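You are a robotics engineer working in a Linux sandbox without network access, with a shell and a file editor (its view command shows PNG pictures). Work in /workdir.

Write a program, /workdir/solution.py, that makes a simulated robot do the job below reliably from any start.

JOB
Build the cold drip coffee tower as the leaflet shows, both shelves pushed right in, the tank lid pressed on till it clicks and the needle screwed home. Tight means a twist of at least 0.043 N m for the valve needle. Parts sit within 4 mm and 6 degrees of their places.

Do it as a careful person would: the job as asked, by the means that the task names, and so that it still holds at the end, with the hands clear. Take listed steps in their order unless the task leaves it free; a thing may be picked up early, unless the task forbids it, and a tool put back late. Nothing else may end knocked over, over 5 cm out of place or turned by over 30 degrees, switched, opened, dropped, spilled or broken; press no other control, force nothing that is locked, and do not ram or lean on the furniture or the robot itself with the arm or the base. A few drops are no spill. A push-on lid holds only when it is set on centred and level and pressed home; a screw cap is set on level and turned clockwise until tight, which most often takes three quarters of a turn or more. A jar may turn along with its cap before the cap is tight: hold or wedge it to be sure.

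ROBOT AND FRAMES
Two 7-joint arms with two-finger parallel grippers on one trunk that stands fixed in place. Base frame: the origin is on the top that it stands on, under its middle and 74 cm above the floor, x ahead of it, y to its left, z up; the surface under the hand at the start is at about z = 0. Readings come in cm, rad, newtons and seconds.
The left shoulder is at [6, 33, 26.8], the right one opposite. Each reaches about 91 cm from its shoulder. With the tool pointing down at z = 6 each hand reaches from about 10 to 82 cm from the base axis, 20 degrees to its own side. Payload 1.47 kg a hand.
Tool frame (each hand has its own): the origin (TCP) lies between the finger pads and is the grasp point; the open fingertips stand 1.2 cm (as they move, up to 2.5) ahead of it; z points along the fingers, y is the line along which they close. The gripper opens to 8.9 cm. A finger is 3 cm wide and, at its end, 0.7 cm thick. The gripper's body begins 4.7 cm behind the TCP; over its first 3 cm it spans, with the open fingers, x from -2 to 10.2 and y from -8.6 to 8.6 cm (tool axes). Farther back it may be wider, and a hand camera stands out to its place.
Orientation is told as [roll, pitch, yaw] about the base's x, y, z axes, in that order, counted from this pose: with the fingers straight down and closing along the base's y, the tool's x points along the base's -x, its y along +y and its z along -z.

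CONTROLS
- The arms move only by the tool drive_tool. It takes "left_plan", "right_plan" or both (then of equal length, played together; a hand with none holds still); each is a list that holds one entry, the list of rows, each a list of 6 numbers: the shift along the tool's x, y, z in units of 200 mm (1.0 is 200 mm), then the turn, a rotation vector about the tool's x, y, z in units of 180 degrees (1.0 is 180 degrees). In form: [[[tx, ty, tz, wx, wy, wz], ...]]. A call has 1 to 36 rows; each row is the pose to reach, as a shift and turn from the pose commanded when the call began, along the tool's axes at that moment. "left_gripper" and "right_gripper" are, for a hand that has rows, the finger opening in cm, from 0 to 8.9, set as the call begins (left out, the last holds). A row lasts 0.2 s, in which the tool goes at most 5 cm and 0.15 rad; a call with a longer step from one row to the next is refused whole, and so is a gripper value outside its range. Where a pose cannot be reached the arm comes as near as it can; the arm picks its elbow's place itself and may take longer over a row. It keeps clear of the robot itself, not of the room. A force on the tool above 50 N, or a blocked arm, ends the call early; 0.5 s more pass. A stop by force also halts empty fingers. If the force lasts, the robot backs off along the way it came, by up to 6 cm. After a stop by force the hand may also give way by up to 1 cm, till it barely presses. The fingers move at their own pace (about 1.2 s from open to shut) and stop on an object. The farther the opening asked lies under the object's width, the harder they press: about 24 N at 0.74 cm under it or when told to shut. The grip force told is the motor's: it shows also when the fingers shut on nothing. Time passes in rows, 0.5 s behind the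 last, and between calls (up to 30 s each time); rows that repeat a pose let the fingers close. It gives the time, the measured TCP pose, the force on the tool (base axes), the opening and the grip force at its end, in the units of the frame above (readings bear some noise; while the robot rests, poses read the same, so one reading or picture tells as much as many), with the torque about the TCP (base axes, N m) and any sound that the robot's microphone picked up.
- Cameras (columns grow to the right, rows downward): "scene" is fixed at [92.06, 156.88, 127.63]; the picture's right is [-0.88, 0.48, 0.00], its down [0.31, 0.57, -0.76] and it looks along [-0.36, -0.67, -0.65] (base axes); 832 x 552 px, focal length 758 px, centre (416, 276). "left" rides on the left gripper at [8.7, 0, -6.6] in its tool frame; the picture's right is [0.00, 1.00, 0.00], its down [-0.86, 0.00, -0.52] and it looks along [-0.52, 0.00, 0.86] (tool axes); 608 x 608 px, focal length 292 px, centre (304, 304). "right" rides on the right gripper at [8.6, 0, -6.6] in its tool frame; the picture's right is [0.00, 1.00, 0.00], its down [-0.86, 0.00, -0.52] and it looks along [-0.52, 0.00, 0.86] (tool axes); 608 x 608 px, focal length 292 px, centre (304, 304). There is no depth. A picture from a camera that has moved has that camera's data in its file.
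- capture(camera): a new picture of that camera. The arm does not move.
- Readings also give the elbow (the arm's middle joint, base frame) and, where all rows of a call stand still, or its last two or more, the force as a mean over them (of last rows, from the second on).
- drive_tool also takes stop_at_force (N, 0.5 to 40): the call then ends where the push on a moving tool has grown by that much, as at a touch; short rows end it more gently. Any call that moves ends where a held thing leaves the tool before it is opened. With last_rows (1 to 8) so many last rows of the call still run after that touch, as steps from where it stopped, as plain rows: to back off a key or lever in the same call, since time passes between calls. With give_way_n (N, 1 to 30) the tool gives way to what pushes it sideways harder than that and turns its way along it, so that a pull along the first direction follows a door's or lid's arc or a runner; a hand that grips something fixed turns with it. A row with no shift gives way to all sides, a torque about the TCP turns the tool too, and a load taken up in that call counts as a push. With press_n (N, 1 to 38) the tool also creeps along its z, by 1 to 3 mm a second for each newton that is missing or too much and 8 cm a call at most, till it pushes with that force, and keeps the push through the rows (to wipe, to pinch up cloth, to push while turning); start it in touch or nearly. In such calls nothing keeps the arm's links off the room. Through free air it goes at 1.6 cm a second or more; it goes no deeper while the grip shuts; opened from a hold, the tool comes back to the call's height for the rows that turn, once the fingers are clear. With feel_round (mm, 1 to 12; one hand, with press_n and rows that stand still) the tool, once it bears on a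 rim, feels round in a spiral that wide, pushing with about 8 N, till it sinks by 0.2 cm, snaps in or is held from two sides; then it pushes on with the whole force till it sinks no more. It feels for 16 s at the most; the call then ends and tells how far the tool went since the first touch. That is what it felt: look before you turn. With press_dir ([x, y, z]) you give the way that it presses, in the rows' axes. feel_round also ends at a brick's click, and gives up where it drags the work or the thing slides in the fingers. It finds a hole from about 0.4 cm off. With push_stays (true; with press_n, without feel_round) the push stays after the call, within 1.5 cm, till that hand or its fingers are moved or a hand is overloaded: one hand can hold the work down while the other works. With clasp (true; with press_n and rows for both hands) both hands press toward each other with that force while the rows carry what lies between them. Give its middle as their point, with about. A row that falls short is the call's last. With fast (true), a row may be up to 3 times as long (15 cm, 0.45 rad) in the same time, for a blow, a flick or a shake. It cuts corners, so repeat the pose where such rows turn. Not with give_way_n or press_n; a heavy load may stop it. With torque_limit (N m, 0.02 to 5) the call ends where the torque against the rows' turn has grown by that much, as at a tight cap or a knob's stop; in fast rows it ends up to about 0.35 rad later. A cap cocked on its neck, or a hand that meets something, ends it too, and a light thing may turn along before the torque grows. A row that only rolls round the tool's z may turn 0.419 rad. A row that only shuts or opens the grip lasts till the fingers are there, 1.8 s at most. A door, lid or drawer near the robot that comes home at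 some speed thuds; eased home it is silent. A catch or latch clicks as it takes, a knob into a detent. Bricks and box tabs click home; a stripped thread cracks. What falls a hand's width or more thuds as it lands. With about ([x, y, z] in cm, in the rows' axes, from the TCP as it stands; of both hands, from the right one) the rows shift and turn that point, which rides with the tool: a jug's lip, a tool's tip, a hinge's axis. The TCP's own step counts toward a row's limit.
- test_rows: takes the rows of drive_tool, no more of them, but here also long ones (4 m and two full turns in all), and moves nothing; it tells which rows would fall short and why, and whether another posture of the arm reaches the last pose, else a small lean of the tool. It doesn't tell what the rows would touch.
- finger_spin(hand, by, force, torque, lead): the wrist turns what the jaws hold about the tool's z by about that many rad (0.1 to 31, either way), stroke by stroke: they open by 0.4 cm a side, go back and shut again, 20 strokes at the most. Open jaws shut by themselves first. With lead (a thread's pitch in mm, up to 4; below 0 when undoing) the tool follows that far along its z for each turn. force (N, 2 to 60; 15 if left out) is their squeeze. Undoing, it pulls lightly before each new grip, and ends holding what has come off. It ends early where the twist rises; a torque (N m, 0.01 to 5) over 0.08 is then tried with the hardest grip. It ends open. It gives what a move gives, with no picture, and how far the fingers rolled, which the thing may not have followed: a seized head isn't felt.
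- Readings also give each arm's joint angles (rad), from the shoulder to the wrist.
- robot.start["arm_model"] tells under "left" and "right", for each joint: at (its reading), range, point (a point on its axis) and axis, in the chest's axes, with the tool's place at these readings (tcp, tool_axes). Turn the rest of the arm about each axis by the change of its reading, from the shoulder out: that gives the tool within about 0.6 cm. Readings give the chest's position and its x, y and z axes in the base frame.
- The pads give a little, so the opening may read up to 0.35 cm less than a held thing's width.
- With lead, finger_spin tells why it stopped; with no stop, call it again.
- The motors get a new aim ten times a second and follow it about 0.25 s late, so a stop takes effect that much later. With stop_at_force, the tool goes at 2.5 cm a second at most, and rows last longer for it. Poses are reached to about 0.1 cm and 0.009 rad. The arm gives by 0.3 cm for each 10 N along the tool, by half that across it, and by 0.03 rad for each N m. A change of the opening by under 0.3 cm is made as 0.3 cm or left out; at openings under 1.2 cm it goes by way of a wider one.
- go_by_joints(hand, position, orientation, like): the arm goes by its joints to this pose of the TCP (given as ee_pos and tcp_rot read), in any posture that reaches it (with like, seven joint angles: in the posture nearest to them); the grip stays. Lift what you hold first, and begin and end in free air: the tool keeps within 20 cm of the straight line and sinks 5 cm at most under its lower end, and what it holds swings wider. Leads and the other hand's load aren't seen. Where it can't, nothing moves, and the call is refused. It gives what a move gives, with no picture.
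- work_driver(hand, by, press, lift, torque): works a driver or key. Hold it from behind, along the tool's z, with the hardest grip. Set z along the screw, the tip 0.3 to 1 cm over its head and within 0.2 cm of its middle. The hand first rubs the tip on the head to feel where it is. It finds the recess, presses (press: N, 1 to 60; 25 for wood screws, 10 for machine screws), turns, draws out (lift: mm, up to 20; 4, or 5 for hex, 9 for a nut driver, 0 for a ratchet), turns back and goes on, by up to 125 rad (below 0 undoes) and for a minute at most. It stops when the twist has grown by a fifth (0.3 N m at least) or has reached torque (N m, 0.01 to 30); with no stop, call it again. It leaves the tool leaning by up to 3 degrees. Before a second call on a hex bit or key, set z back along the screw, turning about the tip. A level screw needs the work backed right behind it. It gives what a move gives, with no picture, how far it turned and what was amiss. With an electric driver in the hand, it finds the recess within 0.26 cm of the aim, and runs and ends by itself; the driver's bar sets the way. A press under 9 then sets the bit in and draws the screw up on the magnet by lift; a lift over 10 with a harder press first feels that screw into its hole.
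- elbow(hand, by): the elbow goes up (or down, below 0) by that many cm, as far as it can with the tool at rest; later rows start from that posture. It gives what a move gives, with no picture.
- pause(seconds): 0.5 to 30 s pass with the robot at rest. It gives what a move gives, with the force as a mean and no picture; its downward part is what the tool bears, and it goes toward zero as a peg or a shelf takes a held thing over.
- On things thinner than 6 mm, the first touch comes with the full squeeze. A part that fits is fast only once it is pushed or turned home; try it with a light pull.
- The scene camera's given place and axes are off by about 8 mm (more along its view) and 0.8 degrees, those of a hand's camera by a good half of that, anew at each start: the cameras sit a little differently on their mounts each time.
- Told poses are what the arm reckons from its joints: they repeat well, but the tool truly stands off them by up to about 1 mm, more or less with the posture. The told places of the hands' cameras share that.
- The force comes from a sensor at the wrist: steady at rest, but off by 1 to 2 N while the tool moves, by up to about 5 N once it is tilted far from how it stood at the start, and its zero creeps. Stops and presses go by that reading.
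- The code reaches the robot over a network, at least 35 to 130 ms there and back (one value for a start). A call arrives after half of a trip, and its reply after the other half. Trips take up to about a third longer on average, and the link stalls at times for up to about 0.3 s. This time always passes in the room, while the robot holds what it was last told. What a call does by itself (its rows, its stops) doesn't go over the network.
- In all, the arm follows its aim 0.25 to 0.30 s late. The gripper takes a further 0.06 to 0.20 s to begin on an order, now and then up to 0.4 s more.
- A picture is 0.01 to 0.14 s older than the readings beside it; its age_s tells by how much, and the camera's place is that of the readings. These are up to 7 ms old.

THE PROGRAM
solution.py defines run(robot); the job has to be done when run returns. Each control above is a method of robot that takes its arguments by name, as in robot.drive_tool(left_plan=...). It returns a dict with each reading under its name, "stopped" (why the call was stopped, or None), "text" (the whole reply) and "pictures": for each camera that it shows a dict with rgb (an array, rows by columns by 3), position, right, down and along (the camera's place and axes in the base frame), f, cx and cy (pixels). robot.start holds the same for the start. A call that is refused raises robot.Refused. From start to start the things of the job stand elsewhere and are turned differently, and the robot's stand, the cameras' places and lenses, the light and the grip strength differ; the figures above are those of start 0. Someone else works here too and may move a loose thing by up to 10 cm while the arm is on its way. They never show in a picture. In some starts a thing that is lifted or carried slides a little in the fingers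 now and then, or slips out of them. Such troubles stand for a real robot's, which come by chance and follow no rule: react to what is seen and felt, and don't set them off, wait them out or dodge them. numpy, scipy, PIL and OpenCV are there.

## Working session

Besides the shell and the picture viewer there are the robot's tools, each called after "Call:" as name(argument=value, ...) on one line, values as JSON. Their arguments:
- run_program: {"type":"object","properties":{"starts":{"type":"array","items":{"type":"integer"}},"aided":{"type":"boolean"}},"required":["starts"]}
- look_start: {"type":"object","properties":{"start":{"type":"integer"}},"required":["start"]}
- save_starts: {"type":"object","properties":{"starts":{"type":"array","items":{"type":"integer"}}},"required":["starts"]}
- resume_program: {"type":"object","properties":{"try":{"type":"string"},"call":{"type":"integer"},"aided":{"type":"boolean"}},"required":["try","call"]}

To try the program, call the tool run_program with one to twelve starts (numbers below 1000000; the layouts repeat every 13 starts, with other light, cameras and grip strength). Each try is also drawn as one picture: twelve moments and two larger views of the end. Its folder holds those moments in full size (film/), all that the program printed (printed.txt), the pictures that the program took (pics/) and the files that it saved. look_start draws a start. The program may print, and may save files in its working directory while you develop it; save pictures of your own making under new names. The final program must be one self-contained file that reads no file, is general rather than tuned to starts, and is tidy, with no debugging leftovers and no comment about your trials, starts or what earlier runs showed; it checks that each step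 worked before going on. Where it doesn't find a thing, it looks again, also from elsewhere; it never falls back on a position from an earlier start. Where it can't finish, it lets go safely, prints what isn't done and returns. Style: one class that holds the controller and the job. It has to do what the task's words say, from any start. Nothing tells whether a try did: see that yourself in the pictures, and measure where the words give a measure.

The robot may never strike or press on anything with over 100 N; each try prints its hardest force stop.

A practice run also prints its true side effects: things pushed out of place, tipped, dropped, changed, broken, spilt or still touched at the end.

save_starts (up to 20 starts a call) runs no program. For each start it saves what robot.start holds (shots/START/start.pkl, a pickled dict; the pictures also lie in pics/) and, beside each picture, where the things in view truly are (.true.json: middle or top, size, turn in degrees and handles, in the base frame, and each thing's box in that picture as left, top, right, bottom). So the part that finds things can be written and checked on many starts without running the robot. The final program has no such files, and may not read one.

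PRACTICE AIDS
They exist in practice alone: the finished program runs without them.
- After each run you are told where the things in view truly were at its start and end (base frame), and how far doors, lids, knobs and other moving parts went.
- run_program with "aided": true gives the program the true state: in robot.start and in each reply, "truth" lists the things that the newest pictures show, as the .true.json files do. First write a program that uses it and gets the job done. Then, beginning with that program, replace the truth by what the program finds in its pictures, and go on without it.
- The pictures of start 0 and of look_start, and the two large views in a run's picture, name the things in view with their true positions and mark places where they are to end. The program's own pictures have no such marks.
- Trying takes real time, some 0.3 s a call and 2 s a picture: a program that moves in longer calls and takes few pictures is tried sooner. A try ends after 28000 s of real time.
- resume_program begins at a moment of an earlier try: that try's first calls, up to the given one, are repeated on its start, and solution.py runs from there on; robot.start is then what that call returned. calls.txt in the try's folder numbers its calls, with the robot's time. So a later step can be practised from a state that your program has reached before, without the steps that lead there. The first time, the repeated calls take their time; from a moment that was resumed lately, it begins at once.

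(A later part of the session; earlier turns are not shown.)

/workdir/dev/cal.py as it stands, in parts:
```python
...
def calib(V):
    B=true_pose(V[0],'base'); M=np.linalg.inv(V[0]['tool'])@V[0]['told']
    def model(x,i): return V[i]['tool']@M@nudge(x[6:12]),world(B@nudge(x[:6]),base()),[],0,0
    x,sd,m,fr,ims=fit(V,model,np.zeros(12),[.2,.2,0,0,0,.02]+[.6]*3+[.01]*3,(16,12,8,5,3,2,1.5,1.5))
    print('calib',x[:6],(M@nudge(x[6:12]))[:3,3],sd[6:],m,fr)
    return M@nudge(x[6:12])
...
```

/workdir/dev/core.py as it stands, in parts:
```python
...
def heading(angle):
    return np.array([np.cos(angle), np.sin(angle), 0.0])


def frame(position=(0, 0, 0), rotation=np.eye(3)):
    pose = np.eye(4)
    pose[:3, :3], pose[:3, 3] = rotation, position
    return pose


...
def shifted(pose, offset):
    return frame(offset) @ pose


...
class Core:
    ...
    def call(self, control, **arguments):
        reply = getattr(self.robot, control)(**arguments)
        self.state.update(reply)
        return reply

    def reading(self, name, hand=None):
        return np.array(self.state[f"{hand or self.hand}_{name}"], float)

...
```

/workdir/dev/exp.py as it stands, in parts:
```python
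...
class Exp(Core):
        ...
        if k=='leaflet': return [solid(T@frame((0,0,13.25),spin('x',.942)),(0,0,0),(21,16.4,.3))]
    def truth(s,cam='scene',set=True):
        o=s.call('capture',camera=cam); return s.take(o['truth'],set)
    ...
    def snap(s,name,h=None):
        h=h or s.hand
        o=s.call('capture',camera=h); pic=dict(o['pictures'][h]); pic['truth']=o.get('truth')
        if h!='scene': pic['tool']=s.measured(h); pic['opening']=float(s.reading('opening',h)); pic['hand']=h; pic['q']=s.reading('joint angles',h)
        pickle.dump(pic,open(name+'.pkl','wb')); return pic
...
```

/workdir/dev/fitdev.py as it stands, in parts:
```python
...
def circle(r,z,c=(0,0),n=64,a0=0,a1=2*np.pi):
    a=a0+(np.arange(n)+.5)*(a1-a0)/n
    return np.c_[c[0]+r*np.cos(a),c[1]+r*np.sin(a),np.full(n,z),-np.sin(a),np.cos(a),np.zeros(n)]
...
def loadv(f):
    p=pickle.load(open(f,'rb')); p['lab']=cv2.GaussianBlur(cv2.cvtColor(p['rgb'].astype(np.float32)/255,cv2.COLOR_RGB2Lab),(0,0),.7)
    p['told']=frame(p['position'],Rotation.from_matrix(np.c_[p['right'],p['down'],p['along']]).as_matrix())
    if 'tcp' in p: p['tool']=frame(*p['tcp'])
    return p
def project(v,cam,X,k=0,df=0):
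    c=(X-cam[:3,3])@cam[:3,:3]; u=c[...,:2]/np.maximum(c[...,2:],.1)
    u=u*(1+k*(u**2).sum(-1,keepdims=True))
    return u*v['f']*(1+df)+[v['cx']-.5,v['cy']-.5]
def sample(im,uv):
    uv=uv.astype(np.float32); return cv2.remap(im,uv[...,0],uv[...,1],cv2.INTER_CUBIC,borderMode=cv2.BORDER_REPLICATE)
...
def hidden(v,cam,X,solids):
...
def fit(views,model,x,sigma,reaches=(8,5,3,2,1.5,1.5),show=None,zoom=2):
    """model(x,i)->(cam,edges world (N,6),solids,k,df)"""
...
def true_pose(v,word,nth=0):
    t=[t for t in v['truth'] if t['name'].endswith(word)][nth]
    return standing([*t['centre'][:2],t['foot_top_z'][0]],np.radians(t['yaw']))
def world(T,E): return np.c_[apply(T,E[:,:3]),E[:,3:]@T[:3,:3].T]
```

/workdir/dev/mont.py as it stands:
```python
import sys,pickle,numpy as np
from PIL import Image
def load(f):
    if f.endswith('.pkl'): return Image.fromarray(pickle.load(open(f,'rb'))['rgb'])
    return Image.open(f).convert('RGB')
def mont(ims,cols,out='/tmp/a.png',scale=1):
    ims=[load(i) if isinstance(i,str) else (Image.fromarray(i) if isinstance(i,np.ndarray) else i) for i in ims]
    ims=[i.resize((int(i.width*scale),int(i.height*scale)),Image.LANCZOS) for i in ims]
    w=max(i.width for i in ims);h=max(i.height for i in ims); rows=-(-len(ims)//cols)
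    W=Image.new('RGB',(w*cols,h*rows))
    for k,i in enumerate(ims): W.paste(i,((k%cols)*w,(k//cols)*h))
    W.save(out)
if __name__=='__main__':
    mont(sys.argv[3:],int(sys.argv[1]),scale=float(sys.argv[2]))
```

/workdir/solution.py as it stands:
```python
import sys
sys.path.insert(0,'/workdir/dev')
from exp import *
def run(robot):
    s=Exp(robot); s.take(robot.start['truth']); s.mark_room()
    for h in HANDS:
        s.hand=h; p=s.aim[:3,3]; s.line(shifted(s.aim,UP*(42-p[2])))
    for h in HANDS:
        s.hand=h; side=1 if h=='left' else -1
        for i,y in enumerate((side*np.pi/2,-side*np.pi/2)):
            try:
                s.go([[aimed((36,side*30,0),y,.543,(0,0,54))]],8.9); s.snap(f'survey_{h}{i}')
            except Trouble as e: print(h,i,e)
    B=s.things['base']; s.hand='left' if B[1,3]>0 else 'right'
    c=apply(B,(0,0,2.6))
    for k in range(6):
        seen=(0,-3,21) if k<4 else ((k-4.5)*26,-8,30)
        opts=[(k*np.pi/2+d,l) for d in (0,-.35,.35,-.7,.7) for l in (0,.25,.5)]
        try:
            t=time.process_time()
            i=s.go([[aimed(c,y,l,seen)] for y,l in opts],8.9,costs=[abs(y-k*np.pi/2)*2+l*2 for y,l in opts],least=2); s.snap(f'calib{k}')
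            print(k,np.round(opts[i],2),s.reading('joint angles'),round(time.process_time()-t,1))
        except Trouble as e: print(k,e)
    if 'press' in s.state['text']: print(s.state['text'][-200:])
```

View /tmp/a.png

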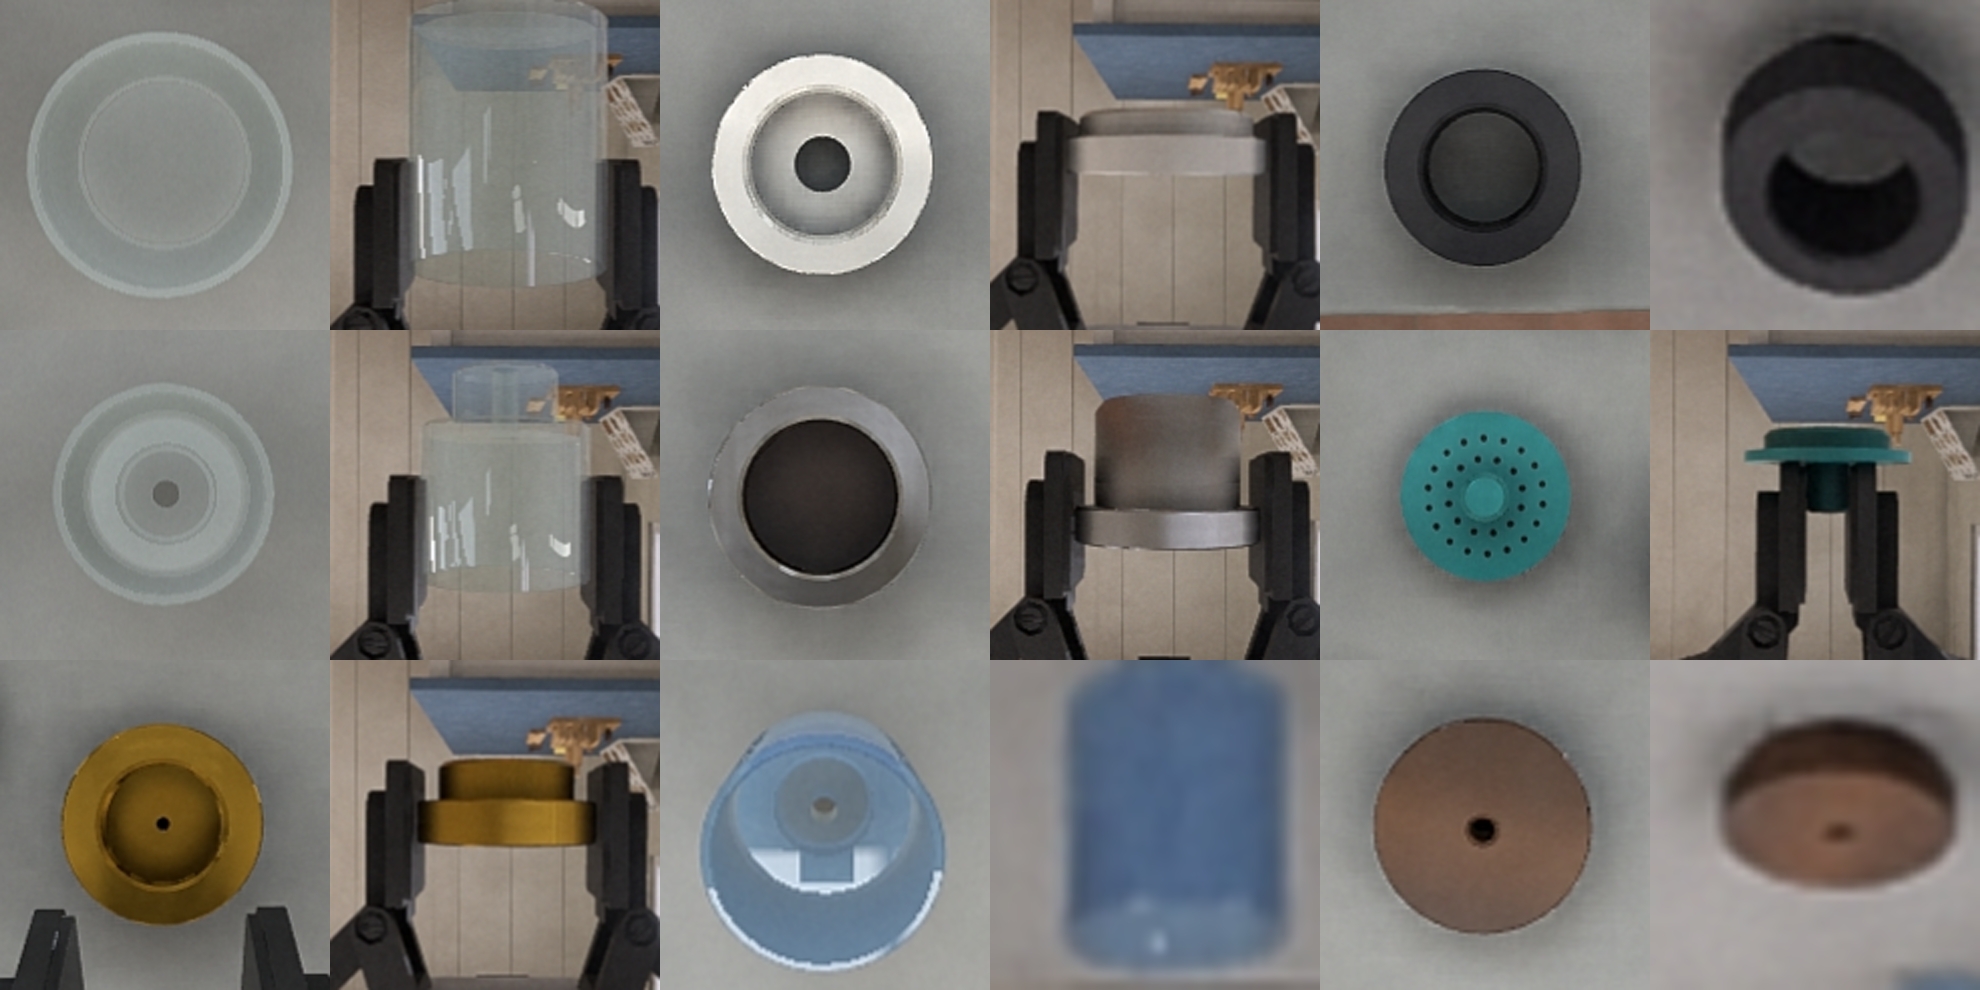

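```bash
cd /workdir/dev; cat > /tmp/d.py <<'E'
import sys; sys.path.insert(0,'/workdir/dev')
from fitdev import *
from scipy.signal import find_peaks
M=pickle.load(open('/tmp/M5.pkl','rb')); R='/workdir/runs/005_start0/'
for k,r,h in [('carafe',2.9,7.2),('ring',2.9,1.7),('collar',2.6,1.8),('glass',2.5,6.1),('basket',2.7,4),('plate',2.4,.9),('nozzle',2.6,2.3),('tank',2.9,7.1),('lid',2.9,1.6)]:
    v=loadv(R+k+'_top.pkl'); T=true_pose(v,k); cam=v['tool']@M
    x,sd,m,fr,_=fit([v],lambda x,i:(cam,world(shifted(T,[x[0],x[1],0]),circle(x[2],h)),[],0,0),[0,0,r],[.3,.3,.1],(4,3,2,1.5))
    c=T[:3,3]+[x[0],x[1],h]; rr=np.arange(.1,3.3,.01); a=np.arange(180)*np.pi/90
    X=c+rr[:,None,None]*np.array([heading(b) for b in a])
    lab=cv2.cvtColor(v['rgb'].astype(np.float32)/255,cv2.COLOR_RGB2Lab)
    P=sample(lab,project(v,cam,X)).mean(1); g=np.linalg.norm(P[4:]-P[:-4],axis=1); pk=find_peaks(g,height=.35,prominence=.25)[0]
    print(k,x,round(m,2),[(round(rr[i+2],2).item(),round(float(P[i+4,0]-P[i,0]),1)) for i in pk])
E
python /tmp/d.py; cat > /tmp/m.py <<'E'
import sys; sys.path.insert(0,'/workdir/dev')
from mont import *
R='/workdir/runs/010_start10/'
mont([R+f for f in('upright2_side0.pkl','upright2_side1.pkl','upright2_side2.pkl','upright2_held.pkl','block.pkl')]+['/workdir/runs/005_start0/shelf0.pkl'],3)
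E
python /tmp/m.py
```

```text
carafe [-0.05  -0.081  2.878] 0.07 [(1.55, 0.3), (1.62, -0.5), (1.68, 0.9), (1.78, -1.1), (1.98, -1.2), (2.68, 5.2), (2.74, -1.0), (2.81, 1.4), (2.88, -8.4), (2.95, 1.2)]
ring [-0.01  -0.067  2.886] 0.12 [(0.29, -1.0), (0.41, -0.9), (0.65, -5.6), (0.74, 38.1), (0.82, -6.0), (1.54, -2.0), (1.8, -2.6), (1.87, 11.2), (1.98, 12.7), (2.05, -3.7), (2.12, 8.9), (2.19, -1.5), (2.8, 2.5), (2.89, -31.3), (2.97, 5.7)]
collar [ 0.062 -0.044  2.593] 0.04 [(0.18, -0.1), (1.1, -0.4), (1.35, 1.2), (1.44, -8.5), (1.58, 6.6), (1.65, -1.9), (1.72, 6.0), (1.79, -0.8), (2.52, -6.9), (2.59, 23.4), (2.66, -3.6)]
glass [-0.028  0.003  2.473] 0.14 [(0.19, -1.5), (0.26, 5.0), (0.34, 4.5), (0.4, -0.5), (0.64, 0.4), (0.91, 1.6), (1.02, 0.8), (1.09, 1.4), (1.19, 2.1), (1.71, -2.2), (1.82, -1.8), (1.92, -1.4), (2.28, 4.5), (2.34, -0.9), (2.4, 1.0), (2.47, -5.8)]
basket [ 0.022 -0.092  2.638] 0.15 [(1.33, -0.5), (1.8, -6.9), (1.88, 35.8), (1.94, -6.0), (2.02, -1.5), (2.65, 1.8), (2.71, -0.7)]
plate [0.034 0.01  2.409] 0.07 [(0.55, -4.5), (0.7, -2.2), (0.89, 1.0), (0.98, -4.7), (1.14, 5.9), (1.47, 1.1), (1.56, -5.4), (1.71, 5.7), (2.41, -0.6), (2.77, 0.9)]
nozzle [-0.037 -0.059  2.59 ] 0.14 [(0.17, 18.6), (1.17, -1.4), (1.39, -1.2), (1.47, 3.7), (1.59, 9.8), (1.65, -1.9), (1.71, 2.3), (1.77, -0.5), (2.59, 6.4)]
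tank [-0.124 -0.07   2.806] 0.35 [(0.43, -0.5), (0.52, 1.9), (0.77, 4.0), (1.02, -2.9), (1.18, -1.2), (1.32, -1.0), (2.22, 0.3), (2.48, -1.5), (2.57, 1.3), (2.79, 6.2), (2.94, -3.2)]
lid [-0.015 -0.045  2.901] 0.11 [(0.32, 12.2), (0.47, 5.8), (0.57, -1.0), (2.8, -4.3), (2.9, 11.2), (3.0, -1.5)]
```

View /tmp/a.png

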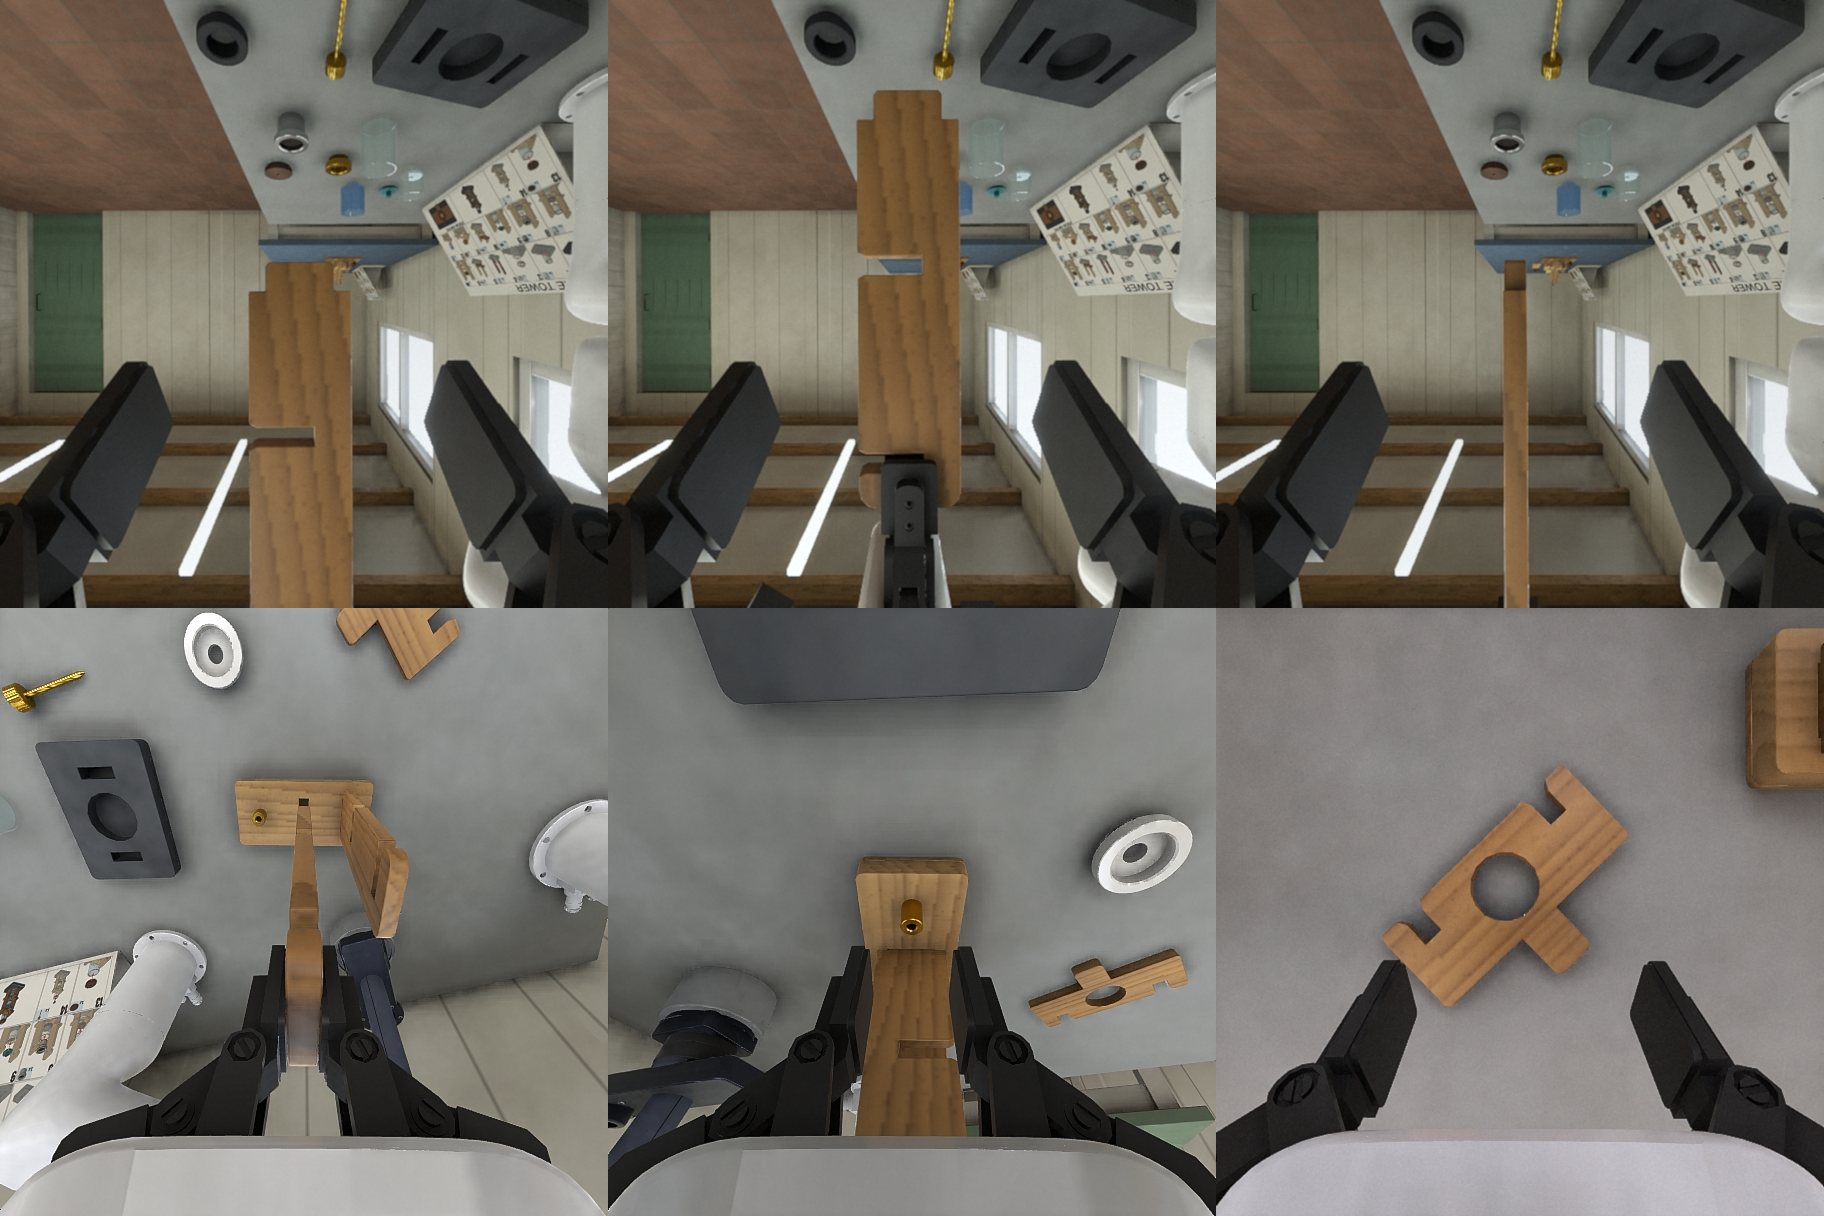

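```bash
cd /workdir; python - <<'E'
s=open('dev/exp.py').read()
s=s.replace("    def truth(s,","""    def call(s,control,**a):
        before=s.reading('joint angles')
        try: o=Core.call(s,control,**a)
        except s.robot.Refused:
            print('REFUSED',before,np.array(a.get('like',0))); raise
        if control=='go_by_joints':
            q=s.reading('joint angles')
            if o['stopped'] or np.abs(q-a['like']).max()>.05: print('GO from',before,'plan',np.array(a['like']),'got',q,o[s.hand+'_elbow'],o['text'].split('\\n')[0][:200] if o['stopped'] else '')
        return o
    def truth(s,""")
open('dev/exp.py','w').write(s)
s=open('solution.py').read()
s=s.replace("s.snap(f'calib{k}')","").replace("s.snap(f'survey_{h}{i}')","").replace("            print(k,np.round","            #print(k,np.round").replace("range(6)","range(4)")
open('solution.py','w').write(s)
E
```

```text
(no output)
```

Call:
run_program(starts=[13,15], aided=true)

```text
start 13: the program ran to its end; ended at 42 s after 14 calls; force stops 0; side effects: none; picture: runs/012_start13/film.png
truly, at the start (base frame, cm): slate base middle [20.0, 25.8, 1.3], turned -92.0 degrees; slotted upright middle [28.9, 1.5, 12.8], turned 91.0 degrees; slotted shelf middle [48.6, 20.1, 0.5], turned -153.0 degrees; slotted upright middle [28.8, 7.0, 12.8], turned 91.0 degrees; slotted shelf middle [40.3, -15.5, 0.5], turned 134.0 degrees; coffee carafe middle [35.1, 24.4, 3.6], turned 93.0 degrees; funnel ring middle [33.9, 42.3, 0.9], turned -41.0 degrees; rubber collar middle [56.6, 40.7, 0.9], turned 6.0 degrees; brew glass middle [26.8, 70.4, 3.1], turned -81.0 degrees; coffee basket middle [30.4, 55.8, 2.0], turned 59.0 degrees; shower plate middle [43.4, 39.7,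 1.2], turned -79.0 degrees; drip nozzle middle [46.0, 47.5, 1.2], turned 154.0 degrees; water tank middle [46.4, 72.7, 3.6], turned 1.0 degrees; tank lid middle [49.7, 60.0, 0.8], turned -100.0 degrees; valve needle middle [11.7, 11.0, 0.8], turned -144.0 degrees; parts block middle [28.8, 7.0, 2.3], turned 91.0 degrees
truly, at the end (base frame, cm): slate base middle [20.0, 25.8, 1.3], turned -92.0 degrees; slotted upright middle [28.9, 1.5, 12.8], turned 91.0 degrees; slotted shelf middle [48.6, 20.1, 0.5], turned -153.0 degrees; slotted upright middle [28.8, 7.0, 12.8], turned 91.0 degrees; slotted shelf middle [40.3, -15.5, 0.5], turned 134.0 degrees; coffee carafe middle [35.1, 24.4, 3.6], turned 93.0 degrees; funnel ring middle [33.9, 42.3, 0.9], turned -41.0 degrees; rubber collar middle [56.6, 40.7, 0.9], turned 6.0 degrees; brew glass middle [26.8, 70.4, 3.1], turned -81.0 degrees; coffee basket middle [30.4, 55.8, 2.0], turned 59.0 degrees; shower plate middle [43.4, 39.7, 1.2], turned -79.0 degrees; drip nozzle middle [46.0, 47.5, 1.2], turned 154.0 degrees; water tank middle [46.4, 72.7, 3.6], turned 1.0 degrees; tank lid middle [49.7, 60.0, 0.8], turned -100.0 degrees; valve needle middle [11.7, 11.0, 0.8], turned -144.0 degrees; parts block middle [28.8, 7.0, 2.3], turned 91.0 degrees
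GO from [-0.59 -0.17  0.14  1.67  0.02  1.64  2.68] plan [-0.43 -0.44 -0.02  1.92  0.5   1.88 -1.92] got [-0.36 -0.45 -0.07  1.93  0.49  1.86 -1.9 ] [-1.6, 30.61, 55.5] 
left 1 no free posture reaches there
GO from [ 0.84 -0.38 -0.6   2.62 -0.06  1.32 -2.79] plan [-1.12 -0.41 -0.04  2.88  0.58  1.16 -2.91] got [-1.07 -0.41 -0.09  2.88  0.56  1.15 -2.88] [2.21, 27.11, 55.7] 
GO from [-1.07 -0.41 -0.09  2.88  0.56  1.15 -2.88] plan [-1.13 -0.96  0.66  2.9   0.71  1.64 -2.91] got [-1.03 -0.91  0.59  2.91  0.66  1.58 -2.85] [-1.98, 13.89, 48.2] 
GO from [-1.03 -0.91  0.59  2.91  0.66  1.58 -2.85] plan [-1.26 -1.11  0.93  2.5   0.    0.89 -2.9 ] got [-1.2  -1.04  0.9   2.49 -0.1   0.9  -2.81] [1.29, 9.41, 44.28] 
GO from [ 1.49 -0.3  -0.54  2.38 -0.29  2.25 -2.9 ] plan [ 2.86 -1.84 -0.97  2.89 -0.9   2.46 -2.86] got [ 2.08 -0.97 -0.73  2.61 -0.57  2.32 -2.91] [19.8, 50.39, 46.6] time: 35.2
2 the arm was stopped on its way: stopped (left hand): the arm was blocked (upper arm on something outside); the commanded pose is now the measured one
GO from [ 2.08 -0.97 -0.73  2.61 -0.57  2.32 -2.91] plan [ 0.83 -0.49  0.22  2.76 -0.16  1.29  2.66] got [ 0.77 -0.49  0.29  2.76 -0.14  1.29  2.63] [-1.8, 38.5, 55.0] 
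er arm leant on something, up to 17 N
chest position: [0.0, 0.0, 26.81]
chest axes: [[1.0, 0.0, 0.0], [0.0, 1.0, 0.0], [0.0, 0.0, 1.0]]
hardest press of base, trunk or arm so far: 31 N
stops so far: 1

start 15: the program ran to its end; ended at 31 s after 11 calls; force stops 0; side effects: none; picture: runs/012_start15/film.png
truly, at the start (base frame, cm): slate base middle [30.6, 20.1, 1.3], turned 2.0 degrees; slotted upright middle [29.4, -2.9, 12.8], turned 110.0 degrees; slotted shelf middle [49.6, 17.3, 0.5], turned 8.0 degrees; slotted upright middle [27.6, 2.3, 12.8], turned 110.0 degrees; slotted shelf middle [51.3, -6.6, 0.5], turned 118.0 degrees; coffee carafe middle [39.0, 75.4, 3.6], turned 79.0 degrees; funnel ring middle [39.4, 47.5, 0.9], turned 169.0 degrees; rubber collar middle [51.3, 42.2, 0.9], turned 56.0 degrees; brew glass middle [47.1, 30.2, 3.1], turned 164.0 degrees; coffee basket middle [26.7, 33.0, 2.0], turned -71.0 degrees; shower plate middle [41.1, 39.5, 1.2], turned -30.0 degrees; drip nozzle middle [55.6, 30.1, 1.2], turned -18.0 degrees; water tank middle [30.2, 58.6, 3.6], turned 75.0 degrees; tank lid middle [52.7, 65.9, 0.8], turned -63.0 degrees; valve needle middle [36.5, 30.6, 0.8], turned 2.0 degrees; parts block middle [27.6, 2.3, 2.3], turned 110.0 degrees
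truly, at the end (base frame, cm): slate base middle [30.6, 20.1, 1.3], turned 2.0 degrees; slotted upright middle [29.4, -2.9, 12.8], turned 110.0 degrees; slotted shelf middle [49.6, 17.3, 0.5], turned 8.0 degrees; slotted upright middle [27.6, 2.3, 12.8], turned 110.0 degrees; slotted shelf middle [51.3, -6.6, 0.5], turned 118.0 degrees; coffee carafe middle [39.0, 75.4, 3.6], turned 79.0 degrees; funnel ring middle [39.4, 47.5, 0.9], turned 169.0 degrees; rubber collar middle [51.3, 42.2, 0.9], turned 56.0 degrees; brew glass middle [47.1, 30.2, 3.1], turned 164.0 degrees; coffee basket middle [26.7, 33.0, 2.0], turned -71.0 degrees; shower plate middle [41.1, 39.5, 1.2], turned -30.0 degrees; drip nozzle middle [55.6, 30.1, 1.2], turned -18.0 degrees; water tank middle [30.2, 58.6, 3.6], turned 75.0 degrees; tank lid middle [52.7, 65.9, 0.8], turned -63.0 degrees; valve needle middle [36.5, 30.6, 0.8], turned 2.0 degrees; parts block middle [27.6, 2.3, 2.3], turned 110.0 degrees
GO from [-0.62 -0.3  -0.01  1.8  -0.    1.65  2.51] plan [-0.43 -0.44 -0.02  1.92  0.5   1.88 -1.92] got [-0.38 -0.45 -0.06  1.93  0.49  1.87 -1.9 ] [-1.49, 30.41, 55.52] 
left 1 no free posture reaches there
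GO from [ 0.24 -0.44 -0.03  2.69  0.24  1.02 -2.2 ] plan [ 1.86 -0.48 -1.31  2.42 -0.75  1.81  2.19] got [ 1.77 -0.38 -1.24  2.43 -0.71  1.74  2.12] [12.72, 41.08, 54.61] 
GO from [ 1.77 -0.38 -1.24  2.43 -0.71  1.74  2.12] plan [ 1.91 -1.61 -1.06  2.67 -1.12  1.83  1.84] got [ 1.82 -0.99 -1.15  2.57 -0.91  1.72  1.94] [16.3, 54.42, 44.81] time: 27.4
2 the arm was stopped on its way: stopped (left hand): the arm was blocked (upper arm on something outside); the commanded pose is now the measured one
GO from [ 1.82 -0.99 -1.15  2.57 -0.91  1.72  1.94] plan [ 1.31 -0.64 -0.59  2.46 -0.5   1.65  2.04] got [ 1.22 -0.61 -0.52  2.47 -0.47  1.62  2.  ] [3.91, 46.11, 53.39] 
]
right_elbow: [1.99, -35.72, 56.19]
chest position: [0.0, -0.0, 26.79]
chest axes: [[1.0, 0.0, 0.0], [0.0, 1.0, 0.0], [0.0, 0.0, 1.0]]
hardest press of base, trunk or arm so far: 41 N
stops so far: 1
```

```bash
cd /workdir/dev; cat > /tmp/e.py <<'E'
import sys,glob,io,contextlib; sys.path.insert(0,'/workdir/dev')
from fitdev import *
from cal import calib
S={'carafe':[(1.5,3)],'glass':[(1.3,3)],'tank':[(1.5,3.5)],'ring':[(2.5,1.7)],'collar':[(2.15,1.8)],'basket':[(1,4),(2.3,4)],'plate':[(1.9,.9)],'nozzle':[(2.15,2.3)],'lid':[(1.8,1.6)],'base':[(4,2.6)],'shelf':[(2.6,1)],'block':[(3,2.3)],'table':[]}
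out={}; MM={}
for st in range(13,25):
    R=f'/workdir/runs/011_start{st}/'
    V=[loadv(f) for f in sorted(glob.glob(R+'calib*.pkl'))]
    with contextlib.redirect_stdout(io.StringIO()): M=calib(V)
    MM[st]=M; h=V[0]['hand']
    V+=[loadv(f) for f in sorted(glob.glob(R+f'survey_{h}*.pkl'))]
    for v in V:
        lg=np.log(v['rgb'].astype(np.float32)+8); t=np.dstack([lg.mean(2),lg[...,0]-lg[...,1],lg[...,2]-lg[...,1]])
        p=t[:400].reshape(-1,3); p=p[(np.abs(p[:,1:]).max(1)<.15)&(p[:,0]>4.3)&(p[:,0]<5.25)]; ref=np.median(p,0); out.setdefault('ref',[]).append(ref)
        t=t-ref.astype(np.float32); cam=v['tool']@M
        for k,cs in S.items():
            try: T=true_pose(v,k)
            except IndexError: continue
            if k=='shelf': T=T@frame((0,1.5,0))
            for r,z in cs+[(4.2,0)]*(k in('carafe','glass','ring','lid')):
                X=world(T,circle(r,z,n=24))[:,:3]
                if hidden(v,cam,X,[]).any(): continue
                c=np.median(sample(t,project(v,cam,X)[None])[0],0); out.setdefault((k,r) if z else 'table',[]).append(c)
                if not z and k in('carafe','glass') and len(out.get((k,cs[0][0]),[])): out.setdefault(k+'-rel',[]).append(out[(k,cs[0][0])][-1]-c)
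pickle.dump(MM,open('/workdir/dev/mounts011.pkl','wb'))
for k,a in out.items():
    q=np.percentile(a,[2,15,50,85,98],axis=0); print(str(k).ljust(18),len(a),'L',q[:,0].round(2),'RG',q[:,1].round(2),'BG',q[:,2].round(2))
E
python /tmp/e.py; grep -h -o '"name": "[a-z ]*leaflet[^}]*' ../shots/*/pics/*scene*.true.json | sort | uniq | cut -c1-150 | head -14
```

```text
ref                86 L [4.74 4.85 4.91 4.98 5.08] RG [-0.02 -0.01  0.01  0.04  0.05] BG [-0.14 -0.07 -0.05 -0.02 -0.01]
('carafe', 1.5)    47 L [-0.09 -0.07  0.01  0.09  0.16] RG [-0.07 -0.06 -0.05 -0.03 -0.02] BG [-0.02 -0.01 -0.    0.01  0.01]
table              173 L [-0.12 -0.04  0.02  0.08  0.14] RG [-0.01 -0.01 -0.    0.    0.01] BG [-0.01 -0.   -0.    0.    0.01]
carafe-rel         47 L [-0.14 -0.05 -0.01  0.04  0.16] RG [-0.07 -0.06 -0.05 -0.03 -0.02] BG [-0.02 -0.01 -0.    0.01  0.01]
('base', 4)        86 L [-0.66 -0.56 -0.5  -0.42 -0.38] RG [-0.02 -0.02 -0.02 -0.01 -0.01] BG [0.02 0.04 0.05 0.05 0.06]
('block', 3)       21 L [-0.63 -0.56 -0.45 -0.35 -0.3 ] RG [0.25 0.28 0.29 0.31 0.33] BG [-0.51 -0.48 -0.44 -0.38 -0.34]
('tank', 1.5)      32 L [-0.31 -0.28 -0.24 -0.17 -0.01] RG [-0.28 -0.27 -0.25 -0.22 -0.19] BG [0.17 0.21 0.24 0.27 0.28]
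('ring', 2.5)      55 L [0.39 0.46 0.53 0.61 0.68] RG [-0.04 -0.    0.01  0.02  0.02] BG [-0.01 -0.01  0.    0.03  0.05]
('collar', 2.15)   53 L [-1.08 -0.95 -0.78 -0.68 -0.63] RG [0.01 0.01 0.02 0.02 0.03] BG [0.03 0.04 0.05 0.06 0.07]
('basket', 1)      52 L [-1.4  -1.07 -0.95 -0.89 -0.85] RG [0.09 0.1  0.11 0.13 0.13] BG [-0.04 -0.03 -0.02 -0.    0.01]
('basket', 2.3)    47 L [-0.24 -0.09  0.3   0.61  0.66] RG [-0.03 -0.01  0.01  0.02  0.03] BG [-0.03 -0.    0.02  0.05  0.07]
('plate', 1.9)     46 L [-0.35 -0.22 -0.14 -0.07  0.02] RG [-0.77 -0.58 -0.5  -0.45 -0.43] BG [0.01 0.02 0.03 0.03 0.04]
('nozzle', 2.15)   43 L [-0.73 -0.56  0.    0.32  0.42] RG [-0.02  0.04  0.22  0.27  0.28] BG [-1.02 -0.98 -0.84 -0.58 -0.42]
('lid', 1.8)       38 L [-0.6  -0.5  -0.41 -0.33 -0.26] RG [0.19 0.2  0.21 0.24 0.28] BG [-0.18 -0.14 -0.12 -0.11 -0.1 ]
('shelf', 2.6)     44 L [-0.02  0.01  0.07  0.13  0.16] RG [0.23 0.23 0.23 0.24 0.25] BG [-0.34 -0.32 -0.3  -0.29 -0.28]
('glass', 1.3)     50 L [0.01 0.04 0.1  0.16 0.4 ] RG [-0.07 -0.07 -0.05 -0.03 -0.03] BG [-0.01 -0.01  0.    0.01  0.02]
glass-rel          47 L [-0.    0.01  0.05  0.1   0.37] RG [-0.07 -0.06 -0.05 -0.03 -0.02] BG [-0.01 -0.01  0.    0.01  0.02]
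"name": "leaflet", "centre": [24.4, 65.1, 13.3], "size": [42.0, 19.3, 26.5], "yaw": 55.0, "tilt": 0, "foot_top_z": [0.0, 26.5], "box": [291, 25, 494, 
"name": "leaflet", "centre": [24.4, 65.1, 13.3], "size": [42.0, 19.3, 26.5], "yaw": 55.0, "tilt": 0, "foot_top_z": [0.0, 26.5], "box": [380, 0, 618, 1
"name": "leaflet", "centre": [28.6, 59.7, 13.3], "size": [42.0, 19.3, 26.5], "yaw": 42.0, "tilt": 0, "foot_top_z": [0.0, 26.5], "box": [426, 10, 658, 
"name": "leaflet", "centre": [28.6, 59.7, 13.3], "size": [42.0, 19.3, 26.5], "yaw": 42.0, "tilt": 0, "foot_top_z": [0.0, 26.5], "box": [440, 70, 663, 
"name": "leaflet", "centre": [29.4, 56.6, 13.3], "size": [42.0, 19.3, 26.5], "yaw": 58.0, "tilt": 0, "foot_top_z": [0.0, 26.5], "box": [418, 17, 669, 
"name": "leaflet", "centre": [29.4, 56.6, 13.3], "size": [42.0, 19.3, 26.5], "yaw": 58.0, "tilt": 0, "foot_top_z": [0.0, 26.5], "box": [425, 55, 675, 
"name": "leaflet", "centre": [29.4, 56.6, 13.3], "size": [42.0, 19.3, 26.5], "yaw": 58.0, "tilt": 0, "foot_top_z": [0.0, 26.5], "box": [434, 81, 672, 
"name": "leaflet", "centre": [29.4, 56.6, 13.3], "size": [42.0, 19.3, 26.5], "yaw": 58.0, "tilt": 0, "foot_top_z": [0.0, 26.5], "box": [494, 142, 759,
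"name": "leaflet", "centre": [33.8, 58.3, 13.3], "size": [42.0, 19.3, 26.5], "yaw": 44.0, "tilt": 0, "foot_top_z": [0.0, 26.5], "box": [407, 0, 690, 1
"name": "leaflet", "centre": [33.9, 58.3, 13.3], "size": [42.0, 19.3, 26.5], "yaw": 44.0, "tilt": 0, "foot_top_z": [0.0, 26.5], "box": [402, 0, 687, 1
"name": "leaflet", "centre": [38.9, 64.6, 13.3], "size": [42.0, 19.3, 26.5], "yaw": 34.0, "tilt": 0, "foot_top_z": [0.0, 26.5], "box": [206, 0, 373, 2
"name": "leaflet", "centre": [4.8, 66.0, 13.3], "size": [42.0, 19.3, 26.5], "yaw": 93.0, "tilt": 0, "foot_top_z": [0.0, 26.5], "box": [476, 150, 743, 
"name": "leaflet", "centre": [43.2, 63.6, 13.3], "size": [42.0, 19.3, 26.5], "yaw": 43.0, "tilt": 0, "foot_top_z": [0.0, 26.5], "box": [483, 157, 773,
"name": "leaflet", "centre": [43.2, 63.6, 13.3], "size": [42.0, 19.3, 26.5], "yaw": 43.0, "tilt": 0, "foot_top_z": [0.0, 26.5], "box": [485, 115, 777,
```

```bash
cd /workdir/dev; cat > see.py <<'E'
import cv2
from core import *

# Colours against the table top: log brightness, log red/green, log blue/green, and their spreads.
COLOURS = {
    "table": (-0.05, 0.0, 0.0, 0.3, 0.018, 0.02),
    "glass": (0.05, -0.055, 0.0, 0.25, 0.02, 0.025),
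    "white": (0.56, 0.01, 0.0, 0.12, 0.03, 0.035),
    "paper": (0.4, 0.045, -0.07, 0.2, 0.02, 0.03),
    "slate": (-0.52, -0.018, 0.045, 0.16, 0.018, 0.022),
    "rubber": (-0.95, 0.02, 0.05, 0.28, 0.022, 0.028),
    "coffee": (-1.05, 0.11, -0.02, 0.3, 0.035, 0.035),
    "teal": (-0.2, -0.52, 0.03, 0.35, 0.16, 0.05),
    "blue": (-0.2, -0.23, 0.22, 0.3, 0.07, 0.07),
    "gold": (-0.15, 0.18, -0.78, 0.5, 0.13, 0.22),
    "brown": (-0.5, 0.22, -0.14, 0.25, 0.04, 0.05),
    "wood": (-0.2, 0.26, -0.37, 0.4, 0.045, 0.085),
}
LABELS = {name: i for i, name in enumerate([*COLOURS, "other", "hidden"])}


def label_colours(rgb):
    logs = np.log(cv2.GaussianBlur(rgb.astype(np.float32), (0, 0), 1.0) + 8)
    tint = np.dstack([logs.mean(axis=2), logs[..., 0] - logs[..., 1], logs[..., 2] - logs[..., 1]])
    greys = tint[:400:3, ::3].reshape(-1, 3)
    table, spread = np.array([4.9, 0.01, -0.05]), np.array([0.5, 0.15, 0.15])
    for shrink in (1, 0.5, 0.25):
        near = np.all(np.abs(greys - table) < spread * [1, shrink, shrink], axis=1)
        table = np.median(greys[near], axis=0) if near.any() else table
    tint -= table.astype(np.float32)
    costs = [(((tint - c[:3]) / c[3:]) ** 2).sum(axis=2) / 2 + np.log(c[3:].prod())
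             for c in np.array(list(COLOURS.values()), np.float32)]
    return np.argmin(costs + [np.full(rgb.shape[:2], 2.0, np.float32)], axis=0).astype(np.uint8)
E
cat > /tmp/f.py <<'E'
import sys,pickle,time; sys.path.insert(0,'/workdir/dev')
from see import *
from mont import mont
pal=np.array([(128,128,128),(0,255,255),(255,255,255),(255,200,255),(60,60,140),(0,0,0),(255,0,0),(0,140,100),(0,80,255),(255,255,0),(120,50,20),(230,140,40),(0,255,0),(0,0,0)],np.uint8)
ims=[]
for f in ['011_start13/survey_left0','011_start14/survey_left0','011_start19/survey_right0','011_start20/survey_left0','011_start21/survey_left0','011_start23/calib4']:
    t=time.time(); ims.append(pal[label_colours(pickle.load(open(f'/workdir/runs/{f}.pkl','rb'))['rgb'])]); print(time.time()-t)
mont(ims,3,scale=.9)
E
python /tmp/f.py
```

```text
0.2561607360839844
0.23474359512329102
0.236236572265625
0.23876500129699707
0.23560070991516113
0.23545432090759277
```

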